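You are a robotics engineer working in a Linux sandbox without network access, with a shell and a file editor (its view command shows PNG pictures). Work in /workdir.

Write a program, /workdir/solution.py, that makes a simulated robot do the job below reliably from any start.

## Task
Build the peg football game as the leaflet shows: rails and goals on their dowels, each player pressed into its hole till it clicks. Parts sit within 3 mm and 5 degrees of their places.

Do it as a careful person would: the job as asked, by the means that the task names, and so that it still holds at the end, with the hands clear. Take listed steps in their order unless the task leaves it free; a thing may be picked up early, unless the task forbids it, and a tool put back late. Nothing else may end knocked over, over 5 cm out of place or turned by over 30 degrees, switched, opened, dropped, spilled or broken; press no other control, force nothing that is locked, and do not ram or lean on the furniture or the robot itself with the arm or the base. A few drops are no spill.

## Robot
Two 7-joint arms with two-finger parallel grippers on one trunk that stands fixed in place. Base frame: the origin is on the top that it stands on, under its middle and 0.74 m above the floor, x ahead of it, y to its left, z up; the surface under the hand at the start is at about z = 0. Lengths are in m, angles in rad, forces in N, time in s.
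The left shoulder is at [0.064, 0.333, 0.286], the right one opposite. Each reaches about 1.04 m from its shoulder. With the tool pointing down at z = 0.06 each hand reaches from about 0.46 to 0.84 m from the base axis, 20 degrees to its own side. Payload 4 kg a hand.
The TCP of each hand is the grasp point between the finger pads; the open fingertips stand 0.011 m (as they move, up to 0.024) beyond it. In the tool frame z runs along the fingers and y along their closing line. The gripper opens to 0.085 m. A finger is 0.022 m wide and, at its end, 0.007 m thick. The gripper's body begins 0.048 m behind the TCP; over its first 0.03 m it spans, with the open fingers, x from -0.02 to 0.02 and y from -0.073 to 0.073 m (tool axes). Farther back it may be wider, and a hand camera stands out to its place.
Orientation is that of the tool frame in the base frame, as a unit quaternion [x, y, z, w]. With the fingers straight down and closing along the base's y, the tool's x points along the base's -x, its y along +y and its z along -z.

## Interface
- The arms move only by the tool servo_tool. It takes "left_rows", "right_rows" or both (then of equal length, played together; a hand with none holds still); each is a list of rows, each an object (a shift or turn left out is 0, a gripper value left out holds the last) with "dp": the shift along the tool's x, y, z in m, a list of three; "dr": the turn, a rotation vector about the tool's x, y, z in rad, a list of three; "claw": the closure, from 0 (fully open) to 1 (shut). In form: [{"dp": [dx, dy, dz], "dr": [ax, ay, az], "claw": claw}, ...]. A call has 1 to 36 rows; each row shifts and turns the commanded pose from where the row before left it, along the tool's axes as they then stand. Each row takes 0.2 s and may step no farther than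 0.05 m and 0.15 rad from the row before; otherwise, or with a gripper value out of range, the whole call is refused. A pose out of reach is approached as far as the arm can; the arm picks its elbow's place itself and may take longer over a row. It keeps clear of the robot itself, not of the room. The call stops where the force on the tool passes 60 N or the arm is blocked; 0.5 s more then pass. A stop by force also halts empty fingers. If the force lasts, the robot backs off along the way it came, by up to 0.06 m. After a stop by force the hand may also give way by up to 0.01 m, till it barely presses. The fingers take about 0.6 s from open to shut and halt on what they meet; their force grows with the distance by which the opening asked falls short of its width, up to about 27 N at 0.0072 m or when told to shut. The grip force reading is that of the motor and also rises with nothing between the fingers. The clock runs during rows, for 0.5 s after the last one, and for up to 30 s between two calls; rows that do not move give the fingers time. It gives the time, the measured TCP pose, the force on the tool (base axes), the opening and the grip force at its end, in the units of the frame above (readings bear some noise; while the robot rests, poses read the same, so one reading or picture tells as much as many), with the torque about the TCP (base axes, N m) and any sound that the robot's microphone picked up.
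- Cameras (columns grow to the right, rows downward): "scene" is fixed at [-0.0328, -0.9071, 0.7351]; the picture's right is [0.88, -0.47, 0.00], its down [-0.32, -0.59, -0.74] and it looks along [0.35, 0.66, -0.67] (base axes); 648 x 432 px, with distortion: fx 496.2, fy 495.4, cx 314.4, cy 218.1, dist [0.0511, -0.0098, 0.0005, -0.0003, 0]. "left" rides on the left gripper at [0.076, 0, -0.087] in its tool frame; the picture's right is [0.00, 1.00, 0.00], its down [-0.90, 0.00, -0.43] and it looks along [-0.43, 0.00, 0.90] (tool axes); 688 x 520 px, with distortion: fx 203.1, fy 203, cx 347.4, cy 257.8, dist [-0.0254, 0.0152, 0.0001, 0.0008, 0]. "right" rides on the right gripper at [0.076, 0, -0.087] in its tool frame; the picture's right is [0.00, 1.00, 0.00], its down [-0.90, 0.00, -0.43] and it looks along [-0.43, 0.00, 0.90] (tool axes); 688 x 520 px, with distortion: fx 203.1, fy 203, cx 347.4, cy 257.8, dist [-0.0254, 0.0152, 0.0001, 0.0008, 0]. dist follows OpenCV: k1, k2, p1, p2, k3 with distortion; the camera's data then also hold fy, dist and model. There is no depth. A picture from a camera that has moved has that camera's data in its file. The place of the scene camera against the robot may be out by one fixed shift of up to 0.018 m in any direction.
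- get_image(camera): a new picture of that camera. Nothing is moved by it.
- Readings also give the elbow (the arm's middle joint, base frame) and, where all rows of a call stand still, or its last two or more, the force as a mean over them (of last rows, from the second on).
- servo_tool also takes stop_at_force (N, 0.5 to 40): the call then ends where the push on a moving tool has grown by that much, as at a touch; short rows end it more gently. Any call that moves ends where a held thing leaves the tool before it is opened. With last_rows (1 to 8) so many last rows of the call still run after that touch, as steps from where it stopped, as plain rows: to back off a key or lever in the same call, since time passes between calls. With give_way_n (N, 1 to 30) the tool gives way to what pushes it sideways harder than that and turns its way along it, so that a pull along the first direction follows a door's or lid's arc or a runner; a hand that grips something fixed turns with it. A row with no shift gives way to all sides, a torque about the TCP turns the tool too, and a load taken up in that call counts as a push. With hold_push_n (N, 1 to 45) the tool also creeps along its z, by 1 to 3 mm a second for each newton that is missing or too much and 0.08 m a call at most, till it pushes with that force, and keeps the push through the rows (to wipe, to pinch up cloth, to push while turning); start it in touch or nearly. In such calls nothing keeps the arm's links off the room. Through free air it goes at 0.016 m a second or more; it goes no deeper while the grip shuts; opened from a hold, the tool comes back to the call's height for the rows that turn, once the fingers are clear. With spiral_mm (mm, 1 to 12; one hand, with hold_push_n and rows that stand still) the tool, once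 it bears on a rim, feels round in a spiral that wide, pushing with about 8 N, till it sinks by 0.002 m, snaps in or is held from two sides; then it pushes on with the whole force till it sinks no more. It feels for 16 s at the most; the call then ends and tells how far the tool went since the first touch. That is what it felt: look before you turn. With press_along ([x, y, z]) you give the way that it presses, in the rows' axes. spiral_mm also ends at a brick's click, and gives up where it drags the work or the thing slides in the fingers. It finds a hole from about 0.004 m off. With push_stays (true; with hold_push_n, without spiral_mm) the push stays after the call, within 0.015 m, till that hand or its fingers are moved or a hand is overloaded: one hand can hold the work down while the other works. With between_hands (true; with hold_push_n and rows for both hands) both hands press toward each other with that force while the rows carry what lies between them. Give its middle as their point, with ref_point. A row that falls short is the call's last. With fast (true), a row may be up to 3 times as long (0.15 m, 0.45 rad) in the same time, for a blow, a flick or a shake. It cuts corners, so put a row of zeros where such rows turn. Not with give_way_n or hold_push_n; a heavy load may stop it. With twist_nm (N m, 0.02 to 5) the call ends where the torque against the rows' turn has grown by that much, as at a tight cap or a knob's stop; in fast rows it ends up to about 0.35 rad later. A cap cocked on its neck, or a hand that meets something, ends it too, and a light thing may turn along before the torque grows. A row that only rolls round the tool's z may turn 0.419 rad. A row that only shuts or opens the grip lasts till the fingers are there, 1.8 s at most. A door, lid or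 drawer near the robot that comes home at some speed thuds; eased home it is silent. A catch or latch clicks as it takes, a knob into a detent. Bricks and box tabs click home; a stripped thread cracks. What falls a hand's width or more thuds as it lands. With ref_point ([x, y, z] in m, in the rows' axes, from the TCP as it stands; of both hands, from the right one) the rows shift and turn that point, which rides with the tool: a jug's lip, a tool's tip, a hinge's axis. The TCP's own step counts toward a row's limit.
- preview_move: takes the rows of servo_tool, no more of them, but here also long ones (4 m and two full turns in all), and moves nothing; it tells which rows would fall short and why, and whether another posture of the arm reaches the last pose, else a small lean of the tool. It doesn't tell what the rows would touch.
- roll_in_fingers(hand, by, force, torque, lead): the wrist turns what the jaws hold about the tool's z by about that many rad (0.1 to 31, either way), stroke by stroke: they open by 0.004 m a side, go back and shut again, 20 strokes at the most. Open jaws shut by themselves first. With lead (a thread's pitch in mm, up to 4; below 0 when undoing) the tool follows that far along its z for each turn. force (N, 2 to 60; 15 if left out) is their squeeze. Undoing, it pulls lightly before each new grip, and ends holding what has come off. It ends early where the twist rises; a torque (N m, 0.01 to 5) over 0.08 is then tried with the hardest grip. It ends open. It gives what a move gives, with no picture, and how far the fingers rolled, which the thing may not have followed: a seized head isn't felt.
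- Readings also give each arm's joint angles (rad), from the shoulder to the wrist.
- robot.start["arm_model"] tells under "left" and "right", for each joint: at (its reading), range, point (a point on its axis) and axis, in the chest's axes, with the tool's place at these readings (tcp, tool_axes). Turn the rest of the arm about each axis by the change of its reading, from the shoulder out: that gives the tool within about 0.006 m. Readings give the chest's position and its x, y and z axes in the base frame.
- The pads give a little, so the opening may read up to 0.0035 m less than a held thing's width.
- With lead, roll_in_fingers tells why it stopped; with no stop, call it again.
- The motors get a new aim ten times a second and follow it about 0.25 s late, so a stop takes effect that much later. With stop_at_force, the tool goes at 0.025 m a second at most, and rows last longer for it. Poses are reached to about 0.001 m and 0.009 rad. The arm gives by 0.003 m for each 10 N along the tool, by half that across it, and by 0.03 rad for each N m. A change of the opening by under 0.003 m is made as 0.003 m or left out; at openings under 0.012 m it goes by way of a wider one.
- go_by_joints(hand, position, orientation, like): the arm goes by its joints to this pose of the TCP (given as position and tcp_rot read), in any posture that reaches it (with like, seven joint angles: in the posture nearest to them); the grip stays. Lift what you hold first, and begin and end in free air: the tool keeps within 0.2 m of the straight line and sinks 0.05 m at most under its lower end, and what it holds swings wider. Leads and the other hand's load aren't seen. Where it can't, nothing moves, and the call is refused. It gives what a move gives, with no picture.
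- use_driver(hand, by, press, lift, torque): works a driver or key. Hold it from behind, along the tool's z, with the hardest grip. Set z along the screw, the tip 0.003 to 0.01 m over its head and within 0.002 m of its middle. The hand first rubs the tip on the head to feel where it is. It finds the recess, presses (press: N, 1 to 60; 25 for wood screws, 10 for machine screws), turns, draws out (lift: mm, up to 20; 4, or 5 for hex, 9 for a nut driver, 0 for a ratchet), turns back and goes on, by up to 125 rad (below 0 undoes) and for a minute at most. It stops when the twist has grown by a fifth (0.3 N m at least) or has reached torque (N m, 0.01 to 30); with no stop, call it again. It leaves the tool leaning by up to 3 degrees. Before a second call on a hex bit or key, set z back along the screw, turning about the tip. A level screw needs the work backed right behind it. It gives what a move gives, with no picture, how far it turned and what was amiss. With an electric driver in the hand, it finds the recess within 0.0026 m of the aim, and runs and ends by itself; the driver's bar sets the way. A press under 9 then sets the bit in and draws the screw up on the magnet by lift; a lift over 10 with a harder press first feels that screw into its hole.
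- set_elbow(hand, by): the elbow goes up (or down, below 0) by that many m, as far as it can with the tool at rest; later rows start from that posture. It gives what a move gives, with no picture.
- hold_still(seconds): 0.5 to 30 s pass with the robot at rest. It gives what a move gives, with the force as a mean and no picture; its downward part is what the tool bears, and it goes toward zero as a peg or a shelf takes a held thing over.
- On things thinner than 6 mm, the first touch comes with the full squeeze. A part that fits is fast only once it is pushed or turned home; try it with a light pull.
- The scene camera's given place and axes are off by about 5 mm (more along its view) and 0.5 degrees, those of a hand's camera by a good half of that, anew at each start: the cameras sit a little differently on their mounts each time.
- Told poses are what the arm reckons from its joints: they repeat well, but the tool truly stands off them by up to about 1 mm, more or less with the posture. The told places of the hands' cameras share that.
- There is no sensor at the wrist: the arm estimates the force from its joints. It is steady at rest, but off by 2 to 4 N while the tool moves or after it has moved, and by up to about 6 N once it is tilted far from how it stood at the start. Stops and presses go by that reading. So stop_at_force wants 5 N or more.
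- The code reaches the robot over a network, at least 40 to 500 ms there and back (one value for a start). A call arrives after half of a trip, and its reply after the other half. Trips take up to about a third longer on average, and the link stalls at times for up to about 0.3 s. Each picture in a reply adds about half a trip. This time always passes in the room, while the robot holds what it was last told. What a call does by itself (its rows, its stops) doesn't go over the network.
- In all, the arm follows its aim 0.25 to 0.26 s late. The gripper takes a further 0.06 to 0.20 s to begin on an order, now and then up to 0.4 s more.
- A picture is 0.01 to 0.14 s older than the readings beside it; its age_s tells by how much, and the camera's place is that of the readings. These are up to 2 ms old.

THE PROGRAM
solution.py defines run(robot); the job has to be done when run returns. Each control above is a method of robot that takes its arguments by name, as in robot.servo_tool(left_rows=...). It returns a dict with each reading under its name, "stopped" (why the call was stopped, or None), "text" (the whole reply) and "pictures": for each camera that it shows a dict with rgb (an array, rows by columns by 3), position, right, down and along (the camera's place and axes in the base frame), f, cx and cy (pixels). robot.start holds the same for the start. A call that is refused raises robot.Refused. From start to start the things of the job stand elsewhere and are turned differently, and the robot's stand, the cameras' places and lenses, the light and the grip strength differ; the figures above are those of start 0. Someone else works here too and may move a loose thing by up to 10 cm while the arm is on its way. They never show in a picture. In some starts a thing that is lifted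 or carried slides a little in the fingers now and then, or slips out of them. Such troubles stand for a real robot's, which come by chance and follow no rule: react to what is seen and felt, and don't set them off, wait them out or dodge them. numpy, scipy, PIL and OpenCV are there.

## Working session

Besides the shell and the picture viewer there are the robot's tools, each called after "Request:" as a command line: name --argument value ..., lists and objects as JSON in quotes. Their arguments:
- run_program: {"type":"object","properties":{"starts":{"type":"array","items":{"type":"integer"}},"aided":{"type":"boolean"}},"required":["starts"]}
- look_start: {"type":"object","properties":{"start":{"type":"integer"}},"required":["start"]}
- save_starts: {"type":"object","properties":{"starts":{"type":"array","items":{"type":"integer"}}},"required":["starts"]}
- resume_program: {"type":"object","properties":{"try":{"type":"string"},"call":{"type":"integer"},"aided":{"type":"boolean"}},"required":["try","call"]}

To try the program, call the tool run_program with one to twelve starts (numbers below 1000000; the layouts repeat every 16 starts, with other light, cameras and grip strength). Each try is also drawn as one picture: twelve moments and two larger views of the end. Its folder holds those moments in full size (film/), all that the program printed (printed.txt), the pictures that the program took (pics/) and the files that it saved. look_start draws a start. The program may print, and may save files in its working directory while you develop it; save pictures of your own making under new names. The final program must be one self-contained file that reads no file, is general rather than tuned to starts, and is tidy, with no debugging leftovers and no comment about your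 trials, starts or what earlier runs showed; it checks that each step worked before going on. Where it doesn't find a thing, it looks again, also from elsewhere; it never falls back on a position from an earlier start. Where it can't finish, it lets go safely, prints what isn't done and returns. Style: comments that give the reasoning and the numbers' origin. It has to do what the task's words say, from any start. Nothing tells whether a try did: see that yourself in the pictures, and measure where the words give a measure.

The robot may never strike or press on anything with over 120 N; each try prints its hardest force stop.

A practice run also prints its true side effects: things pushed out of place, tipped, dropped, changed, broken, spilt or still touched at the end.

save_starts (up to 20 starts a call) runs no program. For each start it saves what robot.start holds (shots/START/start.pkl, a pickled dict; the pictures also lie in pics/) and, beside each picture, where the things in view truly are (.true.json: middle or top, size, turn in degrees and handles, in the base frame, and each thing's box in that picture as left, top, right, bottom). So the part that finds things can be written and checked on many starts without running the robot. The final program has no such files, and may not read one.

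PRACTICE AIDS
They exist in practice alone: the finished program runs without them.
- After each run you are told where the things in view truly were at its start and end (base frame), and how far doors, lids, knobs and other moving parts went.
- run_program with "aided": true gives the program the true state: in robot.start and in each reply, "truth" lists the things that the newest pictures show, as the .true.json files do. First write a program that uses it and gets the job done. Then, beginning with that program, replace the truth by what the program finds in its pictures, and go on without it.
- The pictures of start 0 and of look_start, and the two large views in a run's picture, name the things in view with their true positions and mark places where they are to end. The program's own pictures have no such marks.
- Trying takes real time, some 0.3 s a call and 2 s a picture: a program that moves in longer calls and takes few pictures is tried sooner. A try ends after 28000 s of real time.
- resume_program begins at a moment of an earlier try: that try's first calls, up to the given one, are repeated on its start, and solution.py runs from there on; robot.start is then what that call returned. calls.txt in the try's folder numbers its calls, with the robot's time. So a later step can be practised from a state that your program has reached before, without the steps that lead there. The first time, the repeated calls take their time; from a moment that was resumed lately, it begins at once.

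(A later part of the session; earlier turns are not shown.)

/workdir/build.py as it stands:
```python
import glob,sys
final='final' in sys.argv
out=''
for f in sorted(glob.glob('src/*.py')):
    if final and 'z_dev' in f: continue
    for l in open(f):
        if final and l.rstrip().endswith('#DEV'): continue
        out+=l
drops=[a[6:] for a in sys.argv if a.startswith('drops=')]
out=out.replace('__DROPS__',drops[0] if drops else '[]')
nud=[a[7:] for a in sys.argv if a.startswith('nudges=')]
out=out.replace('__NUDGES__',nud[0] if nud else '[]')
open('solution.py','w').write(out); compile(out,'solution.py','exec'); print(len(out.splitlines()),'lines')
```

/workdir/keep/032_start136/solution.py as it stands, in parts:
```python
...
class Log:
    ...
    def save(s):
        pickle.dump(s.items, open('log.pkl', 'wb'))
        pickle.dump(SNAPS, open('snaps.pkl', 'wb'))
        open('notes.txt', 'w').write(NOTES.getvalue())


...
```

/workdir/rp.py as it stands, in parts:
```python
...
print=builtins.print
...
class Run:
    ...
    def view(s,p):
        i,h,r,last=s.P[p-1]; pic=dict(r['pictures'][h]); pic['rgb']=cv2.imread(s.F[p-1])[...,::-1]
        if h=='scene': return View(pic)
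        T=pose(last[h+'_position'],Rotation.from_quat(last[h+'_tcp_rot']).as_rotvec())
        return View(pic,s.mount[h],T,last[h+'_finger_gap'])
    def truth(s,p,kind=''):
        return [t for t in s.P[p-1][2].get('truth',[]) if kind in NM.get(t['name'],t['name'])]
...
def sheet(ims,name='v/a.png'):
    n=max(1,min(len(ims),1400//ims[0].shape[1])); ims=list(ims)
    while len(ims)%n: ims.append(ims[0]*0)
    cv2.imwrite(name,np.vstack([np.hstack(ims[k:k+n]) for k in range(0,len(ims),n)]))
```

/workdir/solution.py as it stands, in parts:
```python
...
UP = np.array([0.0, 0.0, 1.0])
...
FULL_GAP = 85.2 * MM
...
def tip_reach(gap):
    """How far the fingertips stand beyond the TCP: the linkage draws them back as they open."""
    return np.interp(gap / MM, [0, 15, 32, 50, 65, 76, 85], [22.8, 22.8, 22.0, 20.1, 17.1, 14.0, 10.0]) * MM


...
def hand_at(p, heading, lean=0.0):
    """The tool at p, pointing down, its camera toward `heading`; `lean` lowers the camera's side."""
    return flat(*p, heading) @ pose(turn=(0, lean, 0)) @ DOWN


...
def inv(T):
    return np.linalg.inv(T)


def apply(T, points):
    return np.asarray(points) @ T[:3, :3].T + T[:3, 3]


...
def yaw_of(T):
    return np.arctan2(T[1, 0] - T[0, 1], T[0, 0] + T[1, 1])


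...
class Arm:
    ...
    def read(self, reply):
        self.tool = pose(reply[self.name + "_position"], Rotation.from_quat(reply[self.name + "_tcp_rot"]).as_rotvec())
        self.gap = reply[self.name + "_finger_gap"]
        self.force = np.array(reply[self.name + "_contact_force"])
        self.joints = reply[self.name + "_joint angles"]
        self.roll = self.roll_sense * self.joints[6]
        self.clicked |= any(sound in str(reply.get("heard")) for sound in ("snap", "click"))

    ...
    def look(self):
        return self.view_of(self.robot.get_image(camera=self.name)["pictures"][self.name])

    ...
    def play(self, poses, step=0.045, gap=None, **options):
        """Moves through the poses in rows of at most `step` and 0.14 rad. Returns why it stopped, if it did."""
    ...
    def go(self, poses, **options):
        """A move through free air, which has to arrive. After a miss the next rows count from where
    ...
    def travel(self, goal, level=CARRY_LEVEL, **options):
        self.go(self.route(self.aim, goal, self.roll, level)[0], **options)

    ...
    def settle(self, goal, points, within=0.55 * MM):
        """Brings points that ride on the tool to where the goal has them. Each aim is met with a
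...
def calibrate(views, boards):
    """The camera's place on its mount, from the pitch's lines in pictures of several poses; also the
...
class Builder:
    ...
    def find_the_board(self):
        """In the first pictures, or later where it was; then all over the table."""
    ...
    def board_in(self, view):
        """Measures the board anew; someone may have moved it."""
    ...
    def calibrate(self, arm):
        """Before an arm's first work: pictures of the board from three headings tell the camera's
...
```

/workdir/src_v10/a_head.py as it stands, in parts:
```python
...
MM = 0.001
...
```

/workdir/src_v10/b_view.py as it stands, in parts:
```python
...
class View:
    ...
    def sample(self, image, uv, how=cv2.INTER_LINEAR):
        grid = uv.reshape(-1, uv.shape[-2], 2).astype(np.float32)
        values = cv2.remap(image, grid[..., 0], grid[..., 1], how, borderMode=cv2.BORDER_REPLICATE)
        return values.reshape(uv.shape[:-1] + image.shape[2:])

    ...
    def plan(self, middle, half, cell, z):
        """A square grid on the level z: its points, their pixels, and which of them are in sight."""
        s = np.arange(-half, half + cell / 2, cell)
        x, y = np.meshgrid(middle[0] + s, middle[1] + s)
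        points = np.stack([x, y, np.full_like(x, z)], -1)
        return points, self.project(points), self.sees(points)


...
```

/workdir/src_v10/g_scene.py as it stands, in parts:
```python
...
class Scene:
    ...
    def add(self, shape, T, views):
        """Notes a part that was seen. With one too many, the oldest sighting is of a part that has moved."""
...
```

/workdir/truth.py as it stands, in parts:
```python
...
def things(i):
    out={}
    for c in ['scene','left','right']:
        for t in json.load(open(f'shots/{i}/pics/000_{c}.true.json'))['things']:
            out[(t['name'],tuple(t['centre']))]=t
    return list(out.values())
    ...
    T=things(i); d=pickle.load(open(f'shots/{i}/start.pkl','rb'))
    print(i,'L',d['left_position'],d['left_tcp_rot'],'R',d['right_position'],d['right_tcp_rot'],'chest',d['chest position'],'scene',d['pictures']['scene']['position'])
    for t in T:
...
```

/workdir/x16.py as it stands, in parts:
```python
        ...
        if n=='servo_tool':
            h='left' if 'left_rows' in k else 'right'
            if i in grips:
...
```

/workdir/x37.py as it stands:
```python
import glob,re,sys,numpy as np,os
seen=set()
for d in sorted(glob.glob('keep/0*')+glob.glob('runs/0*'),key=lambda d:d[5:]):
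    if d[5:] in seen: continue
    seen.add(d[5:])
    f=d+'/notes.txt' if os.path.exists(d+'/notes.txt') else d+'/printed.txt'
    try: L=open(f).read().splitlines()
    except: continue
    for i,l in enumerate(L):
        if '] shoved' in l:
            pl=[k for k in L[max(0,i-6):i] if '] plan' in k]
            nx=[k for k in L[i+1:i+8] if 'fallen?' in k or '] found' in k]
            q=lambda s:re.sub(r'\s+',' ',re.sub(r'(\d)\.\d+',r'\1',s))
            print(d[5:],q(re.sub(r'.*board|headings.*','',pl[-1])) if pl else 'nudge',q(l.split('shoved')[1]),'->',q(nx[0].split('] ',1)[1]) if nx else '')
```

```bash
cd /workdir && cat > x38.py <<'E'
from rp import *
r=Run('032_start136')
ims=[]
for p in (7,8,9,10,11,12,13):
    v=r.view(p); pts,uv,seen=v.plan((0.39,-0.013),0.06,0.35*MM,0.010); im=np.clip(255*(v.sample(v.rgb,uv,cv2.INTER_CUBIC)/255).clip(0)**0.7,0,255).astype(np.uint8)[::-1,:,::-1].copy(); cv2.putText(im,str(p),(4,16),0,0.5,(0,255,255),1); ims.append(im)
sheet(ims)
for p in (7,10,11,13):
    print(p,[(t['name'],np.round(t['centre'],4).tolist(),t.get('yaw'),t.get('size')) for t in r.truth(p) if abs(t['centre'][0]-0.39)<0.04 and abs(t['centre'][1])<0.03])
print([(t['name'],np.round(t['centre'],4).tolist(),t.get('yaw'),t.get('size')) for t in r.truth(7) if 'tray' in t['name'] or 'board' in t['name']])
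for i in range(24,33):
    n,k,rr=r.L[i]; print(i,n,{a:b for a,b in k.items() if 'rows' not in a},len(k.get('left_rows',[])),rr.get('left_position'),rr.get('left_contact_force'),rr.get('stopped'))
E
python3 x38.py
```

```text
7 [('red player', [0.39, -0.01, 0.007], 97.0, [0.015, 0.015, 0.043])]
10 [('red player', [0.39, -0.01, 0.007], 97.0, [0.015, 0.015, 0.043])]
11 [('red player', [0.391, -0.01, 0.007], 96.0, [0.015, 0.015, 0.043])]
13 [('red player', [0.391, -0.01, 0.007], 96.0, [0.015, 0.015, 0.043])]
[('football board', [0.297, -0.198, 0.016], -85.0, [0.33, 0.22, 0.032])]
24 get_image {'camera': 'left'} 0 None None None
25 servo_tool {} 3 [0.3942, -0.0091, 0.0689] [0.7, 1.9, -1.8] None
26 servo_tool {} 1 [0.3948, -0.0098, 0.0474] [-1.4, 0.9, 0.5] None
27 servo_tool {'stop_at_force': 5} 11 [0.395, -0.0104, 0.0402] [1.1, 0.7, 0.3] stopped in row 11 (left hand): the force on the tool changed by as much as was asked; the commanded pose now lies on the row's line, as far along as the tool got
28 servo_tool {} 1 [0.395, -0.0105, 0.0402] [1.3, 0.8, 1.4] None
29 servo_tool {'stop_at_force': 8} 36 [0.254, -0.0237, 0.0377] [1.5, 0.9, -0.1] None
30 servo_tool {'stop_at_force': 8} 21 [0.1721, -0.0316, 0.0366] [0.8, 2.3, -0.4] None
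31 servo_tool {} 5 [0.1714, -0.0325, 0.0813] [-1.0, 1.4, -1.1] None
32 preview_move {} 3 None None None
```

View /workdir/v/a.png

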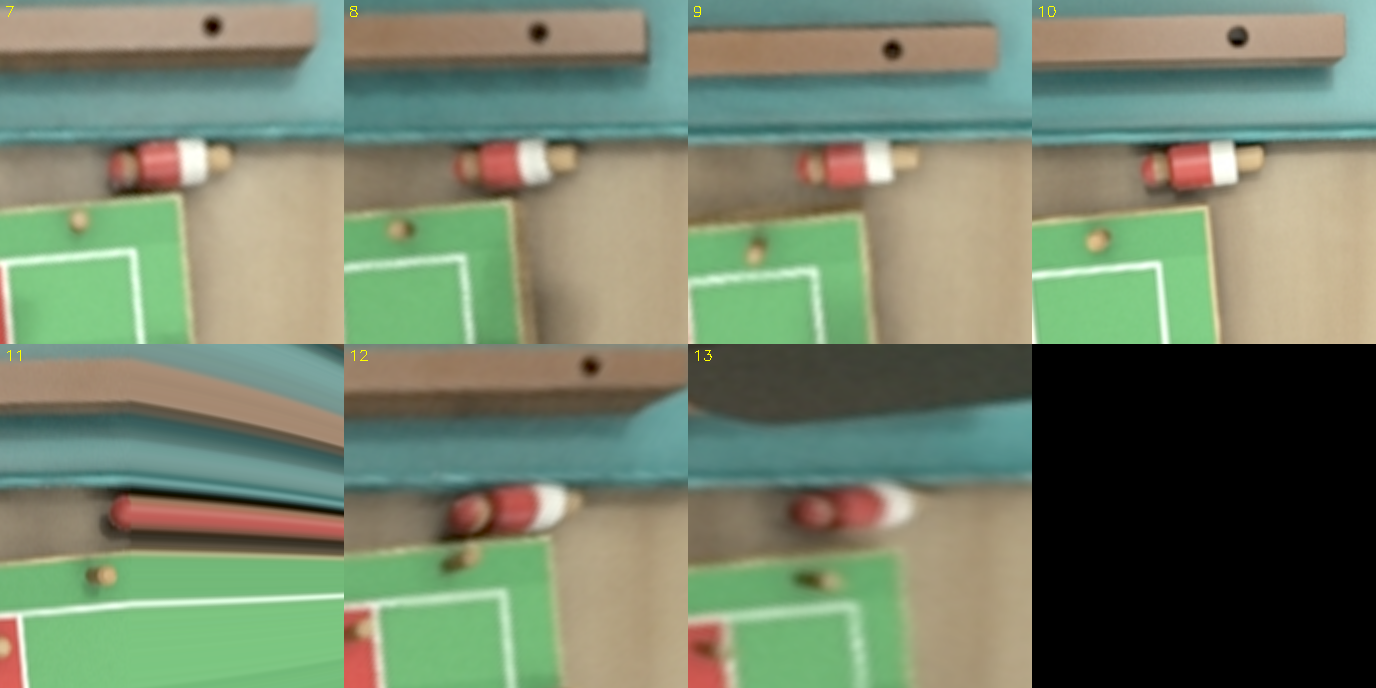

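```bash
cd /workdir && cat t15.py; echo ------; cat t17.py; echo -----; cat truth.py; python3 x37.py | cut -c1-230 | tail -40
```

```text
# nominal planning over the 16 layouts, from the parts found in earlier runs
exec(open('rp.py').read())
from truth import things
import time
cv2.setNumThreads(1)
class Rb:
    def preview_move(s,**k): return {'text':'ok'}
def layout(i):
    sc=Scene(); t=[t for t in things(i) if 'board' in t['name']][0]
    d=[d for d in sorted(glob.glob('runs/01[4567]*'))[::-1] if int(d.split('start')[1])%16==i and glob.glob(d+'/log.pkl')][0]
    txt=open((glob.glob(d+'/notes.txt')+[d+'/printed.txt'])[0]).read()
    for m in re.findall(r'found (\w+(?: \w+)?) \[(.*?)\] (-?\d+)',txt):
        s=SHAPES[m[0]]; T=flat(*np.array(m[1].split(),float)*MM,np.radians(int(m[2])))
        if sum(h is s for h,_ in sc.homes)<sum(p.shape is s for p in sc.places) and all(norm(T[:2,3]-H[:2,3])>0.012 for _,H in sc.homes): sc.homes.append((s,T)); sc.loose.append(Part(s,T))
    sc.board=flat(*t['centre'][:2],BOARD_TOP,np.radians(t['yaw']))
    st=pickle.load(open(d+'/log.pkl','rb'))[0][2]
    Rb.start=st; b=Builder.__new__(Builder); b.robot=Rb(); b.arms=[Arm(b.robot,'right'),Arm(b.robot,'left')]; b.arm=b.arms[0]; b.scene=sc
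    return b
if __name__=='__main__':
  for i in map(int,sys.argv[1:]):
    b=layout(i); sc=b.scene; out=[]; t0=time.time()
    for p in sc.places:
        o=next(b.plans(p),None)
        if o is None: out.append('NONE'); p.filled=True; continue
        cost,arm,grip,part,T,way=o[:6]; b.arm=arm
        w=[X@grip.tool for X in (T,way.T)]; w=[X[:3,3]-WRIST_TO_TCP*X[:3,2] for X in w]
        d=min(norm((x-arm.shoulder*(1,-1,1))[:2]) for x in w)
        out.append(f"{arm.name[0]}{cost:.0f}/{np.degrees(tilt_of(T@grip.tool@DOWN)):.0f}"+(f"(d{d*1000:.0f})" if d<0.19 else '')+('' if way.place else 'STOP'))
        sc.loose.remove(part); p.filled=True
    print(i,len(sc.homes),' '.join(out),f'{time.time()-t0:.0f}s',flush=True)
------
# planner chains for random nudges of rails and goals in the 16 layouts
exec(open('t15.py').read().split("if __name__")[0])
rng=np.random.default_rng(int(sys.argv[1])); N=int(sys.argv[2])
for it in range(N):
    i=rng.integers(16); b=layout(i); sc=b.scene; k=rng.choice([12,12,13,14,14,15,16,16,17])
    rails=[p for p in sc.loose if p.shape.sort=='rail']; side=[p for p in rails if p.shape.name=='side rail']; outer=max(side,key=lambda p:p.T[1,3]); yaw=(yaw_of(outer.T)+np.pi/2)%np.pi-np.pi/2
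    sc.trays['teal']=(flat(*outer.T[:2,3],TRAY_FLOOR,yaw)@pose((0,-0.0725,0)),np.array([0.162,0.11]))
    rk,half=sc.rack()[0]; yaw=(yaw_of(rk)+np.pi/4)%(np.pi/2)-np.pi/4
    sc.trays['orange']=(flat(*rk[:2,3],TRAY_FLOOR,yaw)@pose((0.0635,0.0,0)),np.array([0.1485,0.105]))
    for p in sc.places[:k]:
        ps=sc.parts(p.shape); sc.loose.remove(ps[rng.integers(len(ps))]); p.filled=True
    place=sc.places[k]; ps=sc.parts(place.shape); part=ps[rng.integers(len(ps))]; room=sc.room(part); shape=part.shape
    for _ in range(5000):
        a=rng.uniform(0,6.3); d=rng.uniform(0.02,0.1); T=shifted(part.T,(d*np.cos(a),d*np.sin(a),0))@flat(0,0,0,rng.normal()*(0.15 if k<14 else 0.01))
        B=balls_of(shape,T)[:,:3]
        if room.ground(B,4*MM).max()>6*MM or room.ground(B,0).min()<2*MM: continue
        sp=(beyond_boxes(apply(inv(T),room.balls[:,:3]),shape.boxes)-room.balls[:,3]).min()
        if 0<sp<0.012 or (k<14 and sp>0 and room.ground(B,14*MM).max()>6*MM): break
    s=f"L{i} {k} {shape.name} by {((T-part.T)[:2,3]/MM).round()} sp {sp/MM:.0f}:"; part.T=T; t0=time.time(); easy=True
    for place in sc.places[k:14 if k<14 else 18]:
        for _ in range(5):
            o=next(b.plans(place),None)
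            if o is None: s+=' NO PLAN'; easy=False; break
            cost,arm,grip,part,T,way=o; b.arm=arm; easy&=bool(way.place) and cost<13
            if isinstance(grip,Push):
                m=way.T[:3,3]-part.T[:3,3]; s+=f" [{cost:.0f} {arm.name[0]} {'DRAG' if grip.on_top else 'PUSH'} {part.shape.name[0]} {(m[:2]/MM).round()} t{np.degrees(tilt_of(T@grip.tool@DOWN)):.0f}]"; part.T=shifted(part.T,m-15*MM*unit(m)*(not grip.on_top)); continue
            s+=f" [{cost:.0f} {arm.name[0]} {part.shape.name[0]}{grip.kind[0][0]}/{grip.opening/MM:.0f}"+('' if way.place else ' stop')+']'
            if way.place: sc.loose.remove(part); break
            part.T=way.T; part.stray=True
        else: s+=' LOOP'
        place.filled=True
    print('ok' if easy else s+f' {time.time()-t0:.0f}s',flush=True)
-----
import json,pickle
def things(i):
    out={}
    for c in ['scene','left','right']:
        for t in json.load(open(f'shots/{i}/pics/000_{c}.true.json'))['things']:
            out[(t['name'],tuple(t['centre']))]=t
    return list(out.values())
if __name__=='__main__':
  for i in range(16):
    T=things(i); d=pickle.load(open(f'shots/{i}/start.pkl','rb'))
    print(i,'L',d['left_position'],d['left_tcp_rot'],'R',d['right_position'],d['right_tcp_rot'],'chest',d['chest position'],'scene',d['pictures']['scene']['position'])
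    for t in T:
        if 'player' not in t['name']: print('   ',t['name'],t['centre'],t['size'],t['yaw'],t['foot_top_z'])
    P=[t for t in T if 'player' in t['name']]
    print('    players',len(P),sum('red' in t['name'] for t in P),sorted({t['centre'][0] for t in P}),sorted({t['centre'][1] for t in P}),{t['yaw'] for t in P},{tuple(t['size']) for t in P},{tuple(t['foot_top_z']) for t in P})
023_start77 nudge  [17 48 -0] [16 49 0. ] [-0 -1 2] -> fallen? goal 0 417 [ 453 -451. 4] -179 0
023_start77 nudge  [ 14 -15 -0] [ 13 -15 0. ] [-1 2 1] -> 
023_start77 nudge  [-0 19 -0] [-0 20 0. ] [-0 -0 4] -> 
023_start78  right 17 [ 345 -364 7 ] grip (0, False) 0 tilts [15. 15.]   [89 1 0] [89 1 0. ] [-1 1. 1] -> fallen? blue player 0 201 [ 363 -364 7] 99 91
023_start78  right 20 [ 364 -362 7 ] grip (4, False) 0 tilts [30. 30.]   [-213 -9 4] [-209 -8 0. ] [-0 -1. 1] -> fallen? blue player 0 201 [ 363 -363 8] 93 90
023_start78  right 22 [ 363 -363 8] grip (4, False) 0 tilts [30. 30.]   [-214 -12 4] [-209 -10 0. ] [1 0 2] -> fallen? blue player 0 201 [ 363 -363 8] 93 90
023_start78  right 27 [ 364 -362 8] grip (4, False) 0 tilts [30. 30.]   [-201 -4 5] [-194 -2 0. ] [ 0 -0 1] -> fallen? blue player 0 201 [ 363 -363 7] 93 90
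023_start78  right 30 [ 363 -362 7] grip (0, False) 0 tilts [0. 0.]   [83 -1 5 ] [89 1 0. ] [-1 0 -0] -> fallen? blue player 0 201 [ 422 -361 8] 89 90
023_start78 nudge  [15 47 0] [15 47 0. ] [ 0 -1 2] -> fallen? goal 0 423 [ 451 -462 4] 180 1
023_start78 nudge  [-2 33 0] [-2 36 0. ] [-2 1. 4] -> fallen? end rail 0 348 [323 61 24 ] -2 179
023_start78 nudge  [-0 23 1] [-0 24 0. ] [-0 -1 2] -> 
023_start79  right 13 [ 325 -348 30] grip (1, False) 0 tilts [0. 0.]   [12 26 0] [12 27 0. ] [ 0 -1 0] -> fallen? blue player 0 201 [ 333 -336 29] 151 90
023_start79 nudge  [18 49 -0] [16 50 0. ] [-2 -3. 2] -> fallen? goal 0 419 [ 453 -459 5] 180 0
023_start79 nudge  [ 2 -36 0] [ 2 -36 0. ] [-0 0 5] -> fallen? end rail 0 348 [318 26 4] 2 1
023_start79  left 16 [318 26 4] grip (6, True) 0 tilts [0. 0.]   [ 1 -13 0] [ 1 -14 0. ] [-0 0 4. ] -> fallen? end rail 0 350 [319 13 4] 2 1
023_start79 nudge  [-0 30 0] [-0 31 0. ] [-0 -2 4] -> fallen? side rail 0 430 [318 162 4 ] 176 0
023_start79  left 6 [318 162 4 ] grip (6, True) 0 tilts [15. 15.]   [ -1 -28 0] [ -2 -29 0. ] [ 1. -0 5] -> fallen? side rail 0 436 [316 134 4] 0 0
023_start81 nudge  [36 0 -0] [36 -0 0. ] [-1 -1 3] -> fallen? goal 0 417 [ 413 -510 3] 180 0
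023_start81  right 17 [ 413 -510 5. ] grip (2, False) 0 tilts [15. 15.]   [ 0 29 -2. ] [-0 30. 0. ] [ 1. -0 -0] -> fallen? goal 0 434 [ 413 -496 4] 178 0
023_start81 nudge  [ 9 31 0 ] [10 32 0. ] [-1 -2 3] -> fallen? side rail 0 432 [330 138 4] 178 1
023_start81  left 5 [339 115 4] grip (6, True) 0 tilts [0. 0.]   [ -2 -14 0] [ -1 -14 0. ] [-0 1 3. ] -> fallen? end rail 0 348 [337 100 4 ] 176 0
023_start81 nudge  [ -6 -95 0] [ -6 -95 0. ] [-0 3. 3] -> fallen? side rail 0 421 [324 43 5] 171 2
023_start83 nudge  [16 51 -0] [17 52 0. ] [-0 -2 4] -> 
023_start83 nudge  [-0 -0 -4] [-10 48 0. ] [-0 0 1] -> fallen? end rail 0 334 [350 89 4] 2 3
023_start83 nudge  [ 0 34 -0] [-0 34 0. ] [ 1 -3 6] -> fallen? side rail 0 434 [310 162 5] 178 4
023_start83  right 5 [310 162 5] grip (6, True) 0 tilts [15. 15.]   [ 1 -28 0] [ 1 -29 0. ] [0 0 2] -> fallen? side rail 0 434 [311 131 25] 118 180
023_start85  right 14 [ 291 -407 23] grip (6, False) 0 tilts [15. 15.]   [ 1 -89 1] [ 1 -89 0. ] [-0 1 -0] -> fallen? blue player 0 201 [ 286 -472 23] 1 90
023_start85 nudge  [16 49 -0] [16 49 0. ] [-1 -1 2] -> fallen? goal 0 417 [ 452. -449 5] 179 0
023_start85 nudge  [-1 31 -0] [-1 32 0. ] [-1. -2 5] -> fallen? side rail 0 432 [325 142 24] -167 179
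023_start85 nudge  [ 1 22 0] [ 0 23 0. ] [ 0 -2. 5] -> 
023_start90 nudge  [ 0 0 -5] [16 50 0. ] [ 1 -1 2] -> fallen? goal 0 412 [ 448 -161 4] -180 0
023_start90 nudge  [ 0 32 0] [-0 32 0. ] [-0 -0 3] -> fallen? end rail 0 350 [297 403 4] 172 1
023_start90  left 7 [297 403 4] grip (6, True) 0 tilts [15. 15.]   [ -3 -28 -0] [ -4 -29 0. ] [-0 0 3] -> fallen? end rail 0 350 [294 375 4] 4 0
023_start90 nudge  [ -1 -24 0] [ -8 -98 0. ] [-1 0 4] -> fallen? side rail 0 434 [298 394 5] 8 1
023_start91 nudge  [16 49 1] [16 50 0. ] [-2 -2 7. ] -> 
023_start91 nudge  [ 3 -36 0] [ 2 -36 0. ] [0 2 5. ] -> fallen? end rail 0 348 [297 355 5] 4 0
023_start91  left 9 [297 355 5] grip (2, True) 0 tilts [30. 30.]   [ 1 26 -0 ] [-0 29 0. ] [-1 0 6] -> fallen? end rail 1 352 [295 382 4] 177 1
023_start91 nudge  [ 0 17 0] [-0 32 0. ] [-0 2 6] -> fallen? side rail 0 434 [295 460 24] -69 180
029_start123  left 9 [ 409 -174 5] grip (2, False) 0 tilts [15. 15.]   [-1 30 0] [-0 29 0. ] [-1 0 -0] -> found goal [ 410 -158 5] -1 0
032_start136  left 28 [400 -8 7] grip (4, True) 0 tilts [15. 15.]   [-222 -21 -3] [-224 -19 0. ] [ 0 2 -0] -> fallen? red player 0 134 [393 -9 -11] 40 1
```

```bash
cd /workdir && sed -n 95,235p src/d_find.py
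```

```text
            brightness = view.sample(view.rgb, view.project(points)).sum(-1)
            ratios.append(brightness[0] / (np.median(brightness[1:]) + 1))
    return max(ratios) < 0.75 if ratios else if_hidden


def facing(view, T):
    """A goal's pose with its x toward the net, or None if neither broad side is in sight. The back
    is one white face, with steps under 0.1 in log colour; on the open side the posts stand out
    against the inside by 0.35 and more."""
    eye = apply(inv(T), view.eye)
    side = np.sign(eye[0])
    points = apply(T, np.array([[(11 * side, y, z) for z in range(8, 33, 3)] for y in (-30.3, -24, 30.3, 24)]) * MM)
    if abs(eye[0]) - 11 * MM < 0.2 * norm(eye) or not view.sees(points).all():
        return None
    colours = np.log(view.sample(view.rgb, view.project(points)) + 8)
    plain = np.median(norm(colours[::2] - colours[1::2]), axis=1).min() < 0.2
    note("facing", np.median(norm(colours[::2] - colours[1::2]), axis=1), side, round(norm(eye), 2)) if 0.1 < np.median(norm(colours[::2] - colours[1::2]), axis=1).min() < 0.35 else None  #DEV
    return T if plain == (side > 0) else T @ flat(0, 0, 0, np.pi)


def resting(shape, T, shift, rise, tilt=0.0):
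    """The spread of the pose of a part at rest. It may have turned by as much as its ends have shifted."""
    return shift, shift, rise, tilt, tilt, 0 if shape.sort == "player" and upright(T) else shift / shape.lever


def seek_near(view, shape, T):
    """A part within 8 mm of a pose, resting as it did."""
    spread, axes = resting(shape, T, 2 * MM, 0), flat(*T[:3, 3], np.arctan2(T[1, 0], T[0, 0]))
    within, shifts = inv(axes) @ T, steps(-8, 8, 1) * MM
    poses = [axes @ flat(x, y, 0, turn) @ within for turn in np.unique(steps(-2, 2, 1) * spread[5])
             for x in shifts for y in shifts]
    return seek([view], shape, poses, spread)


def find_players(view, shape):
    """Players of a team that stand in the rack. A shirt covers 90 to 900 mm2, by the view's slant."""
    count, _, stats, middles = cv2.connectedComponentsWithStats((view.colour(shape.colour) > 0.5).astype(np.uint8))
    for i in range(1, count):
        p = view.on_level(middles[i], RACK_TOP + shape.shoulder)
        area = stats[i, cv2.CC_STAT_AREA] * ((p - view.eye) @ view.T[:3, 2] / view.focal[0]) ** 2
        if 90 * MM ** 2 < area < 900 * MM ** 2 and norm(p - view.eye) < 0.5:
            yield seek_near(view, shape, flat(p[0], p[1], RACK_TOP))


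def find_blocks(view, shape):
    """Goals or rails that stand upright on a tray or the table."""
    goal = shape.sort == "goal"
    size = shape.size[1::-1] if goal else shape.size[:2]
    for top in find_strips(view, TRAY_FLOOR + shape.height, size, shape.colour):
        best = fit([view], shape, top @ flat(0, 0, -shape.height, np.pi / 2 * goal), (0.004, 0.004, 0.002, 0, 0, 0.05))
        if goal or has_holes(view, shape, best.T):
            yield best


def sightings(view, shape):
    """What looks like an upright part of a kind, within 40 degrees of straight below the camera."""
    if shape not in view.maps:
        fits = (find_players if shape.sort == "player" else find_blocks)(view, shape)
        view.maps[shape] = [best.T for best in fits if best.share > 0.6 and best.count > 35
                            and norm((best.T[:3, 3] - view.eye)[:2]) < 0.8 * view.eye[2]]
    return view.maps[shape]


def borne_out(views, shape, T):
    """Whether two pictures show a part at a pose. A print on the leaflet fits in one at most, and
    an end rail is told from a side rail by both of its holes."""
    good = [view for view in views for best in [fit([view], shape, T, np.zeros(6), (1.5,))]
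            if best.share > 0.55 and best.count > 30]
    if shape.sort == "rail" and good:
        both_in_sight = np.any([view.sees(apply(T, shape.holes)) for view in good], 0).all()
        good = [view for view in good if both_in_sight and has_holes(view, shape, T)]
    return len(good) >= 2


def find_standing(views, shape):
    """Poses of the upright parts of a kind."""
    fits = [fit(views, shape, T, resting(shape, T, 3 * MM, 2 * MM)) for view in views for T in sightings(view, shape)]
    kept = []
    for best in sorted(fits, key=lambda f: -f.share):
        if all(norm(best.T[:2, 3] - T[:2, 3]) > shape.apart for T in kept) and borne_out(views, shape, best.T):
            kept.append(best.T)
    return kept


def likeness(views, shape, poses, reach=1.0):
    """For poses near each other, how well the pictures show a part's contour and colours, 0 to 1."""
    middle, scores = poses[len(poses) // 2], []
    for view in views:
        scores.append(edge_scores(view, shape, poses, reach))
        for colour, points in shape.patches(middle):
            points = points[view.sees(apply(middle, points))]
            uv = view.project(apply_each(poses, points))
            fits = view.sample(view.colour(colour), uv).mean(1) if len(points) else 0
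            scores[-1] = scores[-1] * np.sqrt(fits)
    return np.mean(scores, 0)


def poses_under(views, view, shape, strip, size, ways):
    """The likeliest poses of a part that shows a strip in one of the pictures, with their likeness.
    That picture leaves open how high the strip's ends lie, from 5 mm to the top of a seated goal."""
    levels = steps(5, 65, 5) * MM
    ends = view.project(apply(strip, [(-size[0] / 2, 0, 0), (size[0] / 2, 0, 0)]))
    a, b = (np.array([view.on_level(uv, z) for z in levels]) for uv in ends)
    i, j = np.nonzero(np.abs(levels[:, None] - levels) <= shape.slope + 1e-6)
    x = unit(b[j] - a[i])
    y = unit(np.cross(UP, x))
    frames = np.tile(np.eye(4), (len(i), 1, 1))
    frames[:, :3] = np.stack([x, y, np.cross(x, y), (a[i] + b[j]) / 2], -1)
    frames = np.concatenate([frames @ pose((0, k * max(size[1] / 7, 2 * MM), 0)) for k in range(-2, 3)])
    found = []
    for way in ways:
        scores = likeness(views, shape, frames @ way, 1.5 if shape.sort == "player" else 2.0)
        found.append((scores.max(), frames[scores.argmax()] @ way))
    return sorted(found, key=lambda f: -f[0])[:2]


def find_fallen(views, shape, known):
    """The best fit of a part that lies in any way and is none of the known things (balls), or None."""
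    guesses, found, player = [], [], shape.sort == "player"
    for view, (size, colour, ways) in itertools.product(views, shape.marks):
        size = np.array(size) * MM
        for strip in find_strips(view, 0.03, size, colour, ends=player, count=24 if player else 8):
            guesses += poses_under(views, view, shape, strip, size, ways)

    def is_new(T):
        return np.median(spaces(balls_of(shape, T), known)) > -2 * MM

    tilt = 0.1 if shape.sort == "goal" else 0.03
    for T in [T for _, T in sorted(guesses, key=lambda guess: -guess[0]) if is_new(T)][:10]:
        if shape.sort == "rail":
            # Its long edges fit anywhere along it; only then is it slid to where its ends are.
            T = fit(views, shape, T, (0.001, 0.003, 0.003, 0.15, tilt, tilt)).T
            near = np.array([T @ pose((x, 0, 0)) for x in steps(-70, 70, 1) * MM])
        else:
            near = np.array([shifted(T, by) for by in itertools.product(steps(-4.5, 4.5, 1.5) * MM, repeat=3)])
        T = near[likeness(views, shape, near).argmax()]
        best = fit(views, shape, T, (0.003, 0.003, 0.003, 0.03 if player else 0.15, tilt, 0.1))
        like = likeness(views, shape, best.T[None])[0]
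        if like > 0.55 and is_new(best.T):
            found.append((like * best.share, best))
    return max(found, key=lambda f: f[0], default=(0, None))[1]
```

```bash
cd /workdir && cat > mkprobe5.py <<'E'
# probe: the shut fingers' true thickness at several heights, from how far they push the board
import subprocess
subprocess.run(['python3','build.py'])
s=open('solution.py').read()+'''

def run(robot):
    robot=Log(robot); b=Builder(robot); sc=b.scene
    b.find_the_board(); arm=b.arms[0]; b.calibrate(arm)
    for h,turn in [(19,0),(14,0),(11,0),(8,0),(5,0),(2,0),(2,np.pi/2)]:
        B=sc.board; side=1 if (B[:3,:3]@(0,1,0))[0]<0 else -1
        def at(d,z): return hand_at(apply(B,(0,side*(0.110+d*MM),0))*(1,1,0)+(z*MM+tip_reach(0))*UP, yaw_of(B)+turn)
        side=-side
        arm.travel(at(25,40),level=0.1,gap=0); arm.go([at(25,h)],step=0.01); arm.settle(at(25,h),np.zeros((1,3)))
        arm.play([at(4,h)],step=0.002); t=arm.tool.copy(); f=arm.force
        arm.go([at(25,h),at(25,60)],step=0.01)
        arm.travel(hand_at(B[:3,3]+0.13*UP,yaw_of(B)+turn),level=0.1,gap=FULL_GAP)
        B2=b.board_in(arm.look()); tip=apply(t,(0,0,tip_reach(0)))
        print(f"h {h} turn {turn:.1f} tip z {tip[2]/MM:.1f} half {(abs(apply(inv(B2),tip)[1])-0.110)/MM:.1f} force {f} gap {arm.gap}")
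    robot.save()
'''
open('solution.py','w').write(s)
E
python3 mkprobe5.py; python3 - <<'E'
from truth import things
for i in range(16):
    print(i,[(t['centre'],t['yaw']) for t in things(i) if 'board' in t['name']],[(t['name'],t['centre'],t['size'],t['yaw']) for t in things(i) if 'leaf' in t['name'] or 'stand' in t['name']])
E
```

```text
2382 lines
0 [([0.323, -0.206, 0.016], 98.0)] []
1 [([0.316, -0.202, 0.016], -97.0)] []
2 [([0.304, -0.194, 0.016], -89.0)] []
3 [([0.283, -0.214, 0.016], -87.0)] []
4 [([0.339, -0.199, 0.016], -87.0)] []
5 [([0.295, -0.162, 0.016], -176.0)] []
6 [([0.326, -0.203, 0.016], -89.0)] []
7 [([0.287, -0.199, 0.016], 77.0)] []
8 [([0.297, -0.198, 0.016], -85.0)] []
9 [([0.282, -0.153, 0.016], 172.0)] []
10 [([0.256, 0.038, 0.016], -2.0)] []
11 [([0.261, 0.076, 0.016], -179.0)] []
12 [([0.333, -0.191, 0.016], -85.0)] []
13 [([0.287, -0.194, 0.016], -92.0)] []
14 [([0.313, -0.191, 0.016], -89.0)] []
15 [([0.288, -0.208, 0.016], -83.0)] []
```

Request:
run_program --starts '[3]' --aided true

```text
start 3: the program ran to its end; ended at 105 s after 68 calls; force stops 0; side effects: none; picture: runs/033_start3/film.png
truly, at the start (base frame, m): football board middle [0.283, -0.214, 0.016], turned -87.0 degrees; long side rail middle [0.31, 0.174, 0.014], turned 3.0 degrees; short end rail middle [0.295, 0.058, 0.014], turned 2.0 degrees; goal middle [0.377, -0.51, 0.024], turned 0.0 degrees; long side rail middle [0.312, 0.126, 0.014], turned 3.0 degrees; short end rail middle [0.317, 0.025, 0.014], turned 3.0 degrees; goal middle [0.437, -0.51, 0.024], turned 0.0 degrees; red player middle [0.315, -0.588, 0.026], turned -90.0 degrees; red player middle [0.26, -0.588, 0.026], turned -90.0 degrees; red player middle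 [0.205, -0.536, 0.026], turned -90.0 degrees; red player middle [0.315, -0.536, 0.026], turned -90.0 degrees; red player middle [0.205, -0.432, 0.026], turned -90.0 degrees; red player middle [0.205, -0.484, 0.026], turned -90.0 degrees; blue player middle [0.26, -0.432, 0.026], turned -90.0 degrees; blue player middle [0.26, -0.536, 0.026], turned -90.0 degrees; blue player middle [0.315, -0.484, 0.026], turned -90.0 degrees
truly, at the end (base frame, m): football board middle [0.268, -0.214, 0.016], turned -86.0 degrees; long side rail middle [0.31, 0.174, 0.014], turned 3.0 degrees; short end rail middle [0.295, 0.058, 0.014], turned 2.0 degrees; goal middle [0.377, -0.51, 0.024], turned 0.0 degrees; long side rail middle [0.312, 0.126, 0.014], turned 3.0 degrees; short end rail middle [0.317, 0.025, 0.014], turned 3.0 degrees; goal middle [0.437, -0.51, 0.024], turned 0.0 degrees; red player middle [0.315, -0.588, 0.026], turned -90.0 degrees; red player middle [0.26, -0.588, 0.026], turned -90.0 degrees; red player middle [0.205, -0.536, 0.026], turned -90.0 degrees; red player middle [0.315, -0.536, 0.026], turned -90.0 degrees; red player middle [0.205, -0.432, 0.026], turned -90.0 degrees; red player middle [0.205, -0.484, 0.026], turned -90.0 degrees; blue player middle [0.26, -0.432, 0.026], turned -90.0 degrees; blue player middle [0.26, -0.536, 0.026], turned -90.0 degrees; blue player middle [0.315, -0.484, 0.026], turned -90.0 degrees
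[18] h 19 turn 0.0 tip z 21.2 half 5.9 force [4.5 0.4 4.4] gap 0.0852
[27] h 14 turn 0.0 tip z 16.5 half 6.5 force [ 5.2 -0.2  2.8] gap 0.0852
[34] h 11 turn 0.0 tip z 14.2 half 11.8 force [ 9.7 -0.5  3.3] gap 0.0852
[42] h 8 turn 0.0 tip z 10.3 half 13.3 force [8.4 1.1 3.3] gap 0.0852
[51] h 5 turn 0.0 tip z 7.7 half 13.1 force [ 6.6 -1.1  0.3] gap 0.0852
[59] h 2 turn 0.0 tip z 5.0 half 13.3 force [ 6.2 -0.8  0.2] gap 0.0852
[68] h 2 turn 1.6 tip z 5.0 half 11.4 force [7.2 0.8 2.6] gap 0.0852
```

```bash
cd /workdir && python3 build.py final >/dev/null; cat > x39.py <<'E'
import glob,re,sys,numpy as np,os
seen=set()
q=lambda s:re.sub(r'\s+',' ',re.sub(r'(\d)\.\d*',r'\1',s))
n=0
for d in sorted(glob.glob('keep/0*')+glob.glob('runs/0*'),key=lambda d:d[5:]):
    if d[5:] in seen or int(d[5:8])<16: continue
    seen.add(d[5:])
    f=d+'/notes.txt' if os.path.exists(d+'/notes.txt') else d+'/printed.txt'
    try: L=open(f).read().splitlines()
    except: continue
    for i,l in enumerate(L):
        if 'DROPPED' in l:
            prac=any('PRACTICE' in k for k in L[max(0,i-2):i])
            nx=[k for k in L[i+1:i+30] if 'fallen?' in k and re.search(r' 0\.[789]| 1\.0',k)]
            pl=[k for k in L[i+1:i+40] if '] plan' in k]
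            if 'player' in l or not prac: print(d[5:],'P' if prac else 'NAT',q(l.split('DROPPED')[1]),'->',q(nx[0].split('[')[2]) if nx else '', '|',q(re.sub(r'.*board|\[.*?\] grip|headings.*?\]|array','',pl[0])) [:90] if pl else '')
E
python3 x39.py
```

```text
016_start0 NAT  blue player [ 266 -193 98] ->  |  right 0 [ 2 0 28] 0 8 
016_start0 NAT  side rail [336 181 50] ->  | 
017_start0 P  red player [ 223 -520 125] ->  259 -588 15] 160 1 |  right 0 ((0, 0, 13), 15, True) 0 tilts [7 8] to place
017_start0 P  red player [ 377 -111 126] ->  205 -430 14] 80 1 |  right 0 ((0, 0, 13), 15, True) 0 tilts [15 15] to place
017_start0 P  blue player [ 326 -372 127] ->  |  right 0 ((0, 0, 13), 15, True) 0 tilts [0 0] to place
017_start0 P  blue player [ 268 -417 126] ->  291 -425 22] 77 90 |  right 10 ((0, 0, 4), 15, False) 0 tilts [35 55] to ('stop', ([375, -72, 32]), 0)
017_start1 P  red player [ 370 -184 123] ->  374 -236 30] 40 90 |  right 7 ((0, 0, 10), 15, False) 0 tilts [45 45] to ('stop', ([258, -70, 32]), 0)
017_start1 P  red player [ 262 -400 125] ->  236 -397 8] 78 90 |  left 15 ((0, -5, 11), 42, False) 0 tilts [20 20] to ('stop', ([ 408, -207, 30]), 90)
017_start1 P  blue player [ 299 -394 125] ->  258 -538 16] 75 1 |  right 0 ((0, 0, 13), 15, True) 0 tilts [14 15] to place
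017_start12 P  red player [ 383 -121 126 ] ->  378 -111 28] 42 91 |  right 9 ((0, 0, 4), 15, False) 0 tilts [36 55] to ('stop', ([253, -71, 32]), 0)
017_start12 P  red player [ 205 -538 124 ] ->  204 -483 15] 109 2 |  right 0 ((0, 0, 13), 15, True) 0 tilts [9 8] to place
017_start12 P  blue player [ 313 -387 125] ->  259 -484 15] 74 1 |  right 0 ((0, 0, 13), 15, True) 0 tilts [8 8] to place
017_start12 P  blue player [ 275 -175 124] ->  291 -145 28] 80 91 |  right 11 ((0, 0, 10), 15, False) 0 tilts [1 0] to ('stop', ([247, -82, 29 ]), 90)
017_start2 P  red player [ 303 -151 124] ->  320 -134 29] 5 90 |  right 13 ((0, 0, 10), 15, False) 0 tilts [0 0] to ('stop', ([237, -62, 29]), 90)
017_start2 P  red player [ 277 -428 126] ->  303 -455 22] 13 90 |  right 16 ((0, 0, -12), 8, False) 0 tilts [0 0] to ('stop', ([ 389 , -205, 29]), 90)
017_start2 P  blue player [ 315 -412 126] ->  358 -455 12] 113 90 |  right 13 ((0, 0, 11), 42, False) 0 tilts [20 20] to ('stop', ([226, -80, 29]), 90)
017_start2 P  blue player [ 280 -469 125] ->  289 -497 22] 32 90 |  right 9 ((0, 0, 4), 15, False) 0 tilts [35 55] to ('stop', ([371, -69, 32]), 0)
017_start3 P  red player [ 281 -145 124 ] ->  293 -204 29] 5 90 |  right 8 ((0, 0, 10), 15, False) 0 tilts [35 55] to ('stop', ([347, -85, 32 ]), 0)
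017_start3 P  red player [ 232 -455 127] ->  228 -452 25] 74 0 |  right 0 ((0, 0, 13), 15, True) 0 tilts [15 15] to place
017_start3 P  blue player [ 273 -477 125] ->  248 -485 22] 118 90 |  right 11 ((0, 0, 16), 15, False) 0 tilts [35 55] to ('stop', ([348, -85, 31]), 0)
017_start3 P  blue player [ 271 -271 124] ->  276 -274 27] 28 90 |  right 13 ((0, 0, 11), 42, False) 0 tilts [20 20] to ('stop', ([352, -94, 29]), 90)
017_start3 NAT  end rail [158 -54 121] -> 198 -8 18] 154 89 |  right 6 ((30, 0, 10), 20, False) 0 tilts [ 1 45] to ('hand', ([360, 0, 170]), 45)
017_start5 P  red player [ 315 -574 123] ->  259 -572 14] 149 1 |  right 0 ((0, 0, 13), 15, True) 0 tilts [1 0] to place
017_start5 P  red player [ 209 -471 126 ] ->  242 -454 22] 41 90 |  right 14 ((0, 0, 16), 15, False) 0 tilts [20 20] to ('stop', ([294, -64, 29 ]), 90)
017_start5 P  blue player [ 287 -186 126 ] ->  306 -228 29 ] 39 90 |  right 11 ((0, 0, 10), 15, False) 0 tilts [0 0] to ('stop', ([291, -87, 29 ]), 90)
017_start5 P  blue player [ 263 -416 126] ->  255 -437 22] 3 90 |  right 7 ((0, 0, 10), 15, False) 0 tilts [45 45] to ('stop', ([416, -83, 32]), 0)
017_start7 P  red player [ 289 -264 125] ->  283 -282 29] 26 90 |  right 12 ((0, 0, 10), 15, False) 0 tilts [35 55] to ('stop', ([384, -93, 32]), 0)
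017_start7 P  red player [ 281 -315 124] ->  202 -393 8] 79 90 |  left 14 ((0, 0, 11), 42, False) 0 tilts [20 20] to ('stop', ([ 213, -181, 29]), 90)
017_start7 P  blue player [252 -60 125] -> 251 -58 32] 0 1 |  left 3 ((0, 0, 13), 15, True) 0 tilts [1 0] to place
017_start7 P  blue player [ 330 -322 126] ->  325 -350 31] 97 1 |  right 0 ((0, 0, 13), 15, True) 0 tilts [1 0] to place
017_start9 P  red player [ 324 -394 124] ->  358 -415 12 ] 60 90 |  right 11 ((0, 0, 10), 15, False) 0 tilts [0 0] to ('stop', ([284 , -71, 29]), 90)
017_start9 P  red player [ 291 -192 124] ->  302 -190 29] 36 90 |  right 8 ((0, 0, 10), 15, False) 0 tilts [45 45] to ('stop', ([ 416, -100, 32]), 0)
017_start9 P  blue player [ 259 -146 125] ->  275 -164 28 ] 26 90 |  right 0 ((0, 0, 13), 15, True) 0 tilts [1 0] to place
017_start9 P  blue player [ 265 -508 124] ->  215 -539 22] 101 90 |  right 8 ((0, 0, 10), 15, False) 0 tilts [35 55] to ('stop', ([ 416, -101, 32]), 0)
018_start56 NAT  red player [ 260 -249 125 ] ->  283 -273 29] -5 90 |  left 9 ((0, 0, 10), 15, False) 0 tilts [35 55] to ('stop', ([ 210, -205, 32]), 0)
019_start64 P  blue player [ 309 -178 124] ->  320 -211 29] 4 90 |  right 8 ((0, 0, 10), 15, False) 0 tilts [35 55] to ('stop', ([375, -72, 32]), 0)
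019_start65 P  blue player [ 328 -313 126] ->  197 -327 28] 143 90 |  right 11 ((0, 0, 4), 15, False) 0 tilts [35 55] to ('stop', ([400, -86, 31 ]), 0)
019_start65 NAT  end rail [450 -8 193] -> 427 42 7] 9 88 |  right 10 ((0, 0, 10), 20, False) 0 tilts [ 1 45] to ('hand', ([360, 0, 170]), 45)
019_start65 NAT  side rail [ 304 -121 124 ] ->  286 -113 55] 129 88 |  right 7 0 0 tilts [0 0] to ('stop', ([409, 191, 4]), 1)
019_start66 P  blue player [ 312 -434 126] ->  312 -434 16] 0 0 |  right 3 ((0, 0, 13), 15, True) 0 tilts [0 0] to place
019_start67 P  blue player [ 271 -359 125] ->  278 -412 22] 39 90 |  left 56 4 0 tilts [30 30] to ('stop', ([ 248 , -414, 22]), 90)
019_start68 P  blue player [ 327 -395 125] ->  327 -396 11] 120 0 |  right 0 ((0, 0, 13), 15, True) 0 tilts [8 8] to place
019_start69 P  blue player [ 325 -283 126] ->  339 -310 7 ] 158 91 |  left 8 ((0, 0, 10), 15, False) 0 tilts [36 55] to ('stop', ([ 165, -100, 32]), 0)
019_start70 P  blue player [ 329 -316 124] ->  345 -374 9] 71 90 |  right 41 0 0 tilts [15 15] to ('stop', ([ 465, -372, 9]), 90)
019_start71 NAT  blue player [ 311 -134 124] ->  313 -193 29 ] -6 90 |  right 9 ((0, 0, 16), 15, False) 0 tilts [45 45] to ('stop', ([383, -93, 32]), 0)
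019_start71 P  blue player [ 310 -231 125 ] ->  326 -310 29] 25 90 |  right 8 ((0, 0, 4), 15, False) 0 tilts [45 45] to ('stop', ([382, -93, 32]), 0)
019_start72 P  blue player [ 345 -249 124] ->  332 -280 29] 20 90 |  right 12 2 0 tilts [0 0] to ('stop', ([ 325, -206, 29]), 90)
019_start73 P  blue player [ 232 -536 126] ->  228 -562 23] 12 90 |  right 7 ((0, 0, 10), 15, False) 0 tilts [45 45] to ('stop', ([ 417, -102, 32]), 0)
019_start74 P  blue player [291 1 126] -> 282 -30 32 ] 40 1 |  right 1 ((0, 0, 13), 15, True) 0 tilts [1 0] to place
019_start74 NAT  end rail [228 -61 126] ->  131 -252 0] 88 0 |  left 6 ((0, 0, 13), 14, True) 0 tilts [20 20] to ('stop', ([ 282, -235, 15 ]), 0)
019_start75 P  blue player [222 40 124] -> 231 2 31] 149 0 |  right 0 ((0, 0, 13), 15, True) 0 tilts [0 0] to place
023_start76 P  blue player [ 326 -377 125] ->  332 -370 8] 29 90 |  left 17 (0, False) 0 tilts [15 15] to ('stop', ([ 392, -365, 8]), 90)
023_start77 NAT  red player [ 236 -210 71] ->  229 -202 29] -12 90 |  right 11 ((0, 0, 10), 15, False) 0 tilts [20 20] to ('stop', ([366, -80, 29]), 90)
023_start77 P  blue player [ 309 -430 124] ->  353 -480 13] 3 90 |  right 15 (2, False) 0 tilts [0 0] to ('stop', ([ 354, -420, 13]), 90)
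023_start77 NAT  end rail [333 19 63] -> 344 18 24] 17 180 |  right 12 ((30, 0, 13), 14, True) 0 tilts [15 15] to ('stop', ([ 284, -479, 15 ]), 0)
023_start78 NAT  blue player [ 316 -295 108] ->  359 -331 1] 172 1 |  right 0 ((0, 0, 13), 15, True) 0 tilts [8 8] to place
023_start78 P  blue player [ 324 -381 124] ->  345 -364 7 ] 42 90 |  right 17 (0, False) 0 tilts [15 15] to ('stop', ([ 435, -363 , 7 ]), 90)
023_start78 NAT  end rail [ 311 -231 124] ->  314 -401 10] -9 160 |  right 1 ((-62, 0, 13), 14, True) 0 tilts [8 8] to place
023_start79 P  blue player [ 323 -362 125] ->  325 -348 29 ] 155 90 |  right 13 (1, False) 0 tilts [0 0] to ('stop', ([ 338, -321 , 30]), 90)
023_start81 P  blue player [ 352 -287 126] ->  342 -332 32] 74 0 |  right 0 ((0, 0, 13), 15, True) 0 tilts [0 0] to place
023_start83 P  blue player [ 323 -391 125] ->  279 -474 23 ] 49 90 |  right 18 ((0, 0, -12), 8, False) 0 tilts [20 20] to ('stop', ([ 370, -219 , 29]), 90)
023_start85 P  blue player [ 323 -370 126 ] ->  291 -407 23] 1 90 |  right 14 (6, False) 0 tilts [15 15] to ('stop', ([ 293, -497, 23]), 90)
023_start90 P  blue player [276 -65 125] -> 276 -65 32 ] 69 0 |  right 0 ((0, 0, 13), 15, True) 0 tilts [0 0] to place
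023_start91 P  blue player [244 -62 126] -> 244 -62 11] 0 0 |  right 0 ((0, 0, 13), 15, True) 0 tilts [0 0] to place
029_start121 NAT  blue player [ 198 -142 125] ->  249 -137 29] -13 90 |  right 11 ((0, 0, 10), 15, False) 0 tilts [0 0] to ('stop', ([159, -68, 29 ]), 90)
029_start121 NAT  end rail [392 33 126] -> 342 37 11] 177 90 |  right 5 ((0, 0, 10), 20, False) 0 tilts [ 0 45] to ('hand', ([360, 0, 170]), 45)
029_start122 NAT  red player [210 43 125] -> 221 52 29] 5 90 |  right 11 ((0, 0, 10), 15, False) 0 tilts [0 0] to ('stop', ([245, -57, 30]), 90)
029_start122 NAT  blue player [280 93 65] -> 235 86 30] 133 90 |  right 8 ((0, 0, 10), 15, False) 0 tilts [35 55] to ('stop', ([134, 114, 32]), 0)
029_start130 NAT  red player [ 252 -214 124] ->  245 -208 29] 19 90 |  right 7 ((0, 0, 10), 15, False) 0 tilts [45 45] to ('stop', ([371, -68, 32]), 0)
```

```bash
cd /workdir && for s in 1 2 3 7; do d=$(ls -d keep/017_start$s runs/017_start$s 2>/dev/null| head -1); f=$(ls $d/notes.txt $d/printed.txt 2>/dev/null | head -1); grep -A9 '42, False' $f | cut -c1-170; echo; done | head -70
```

```text
(no output)
```

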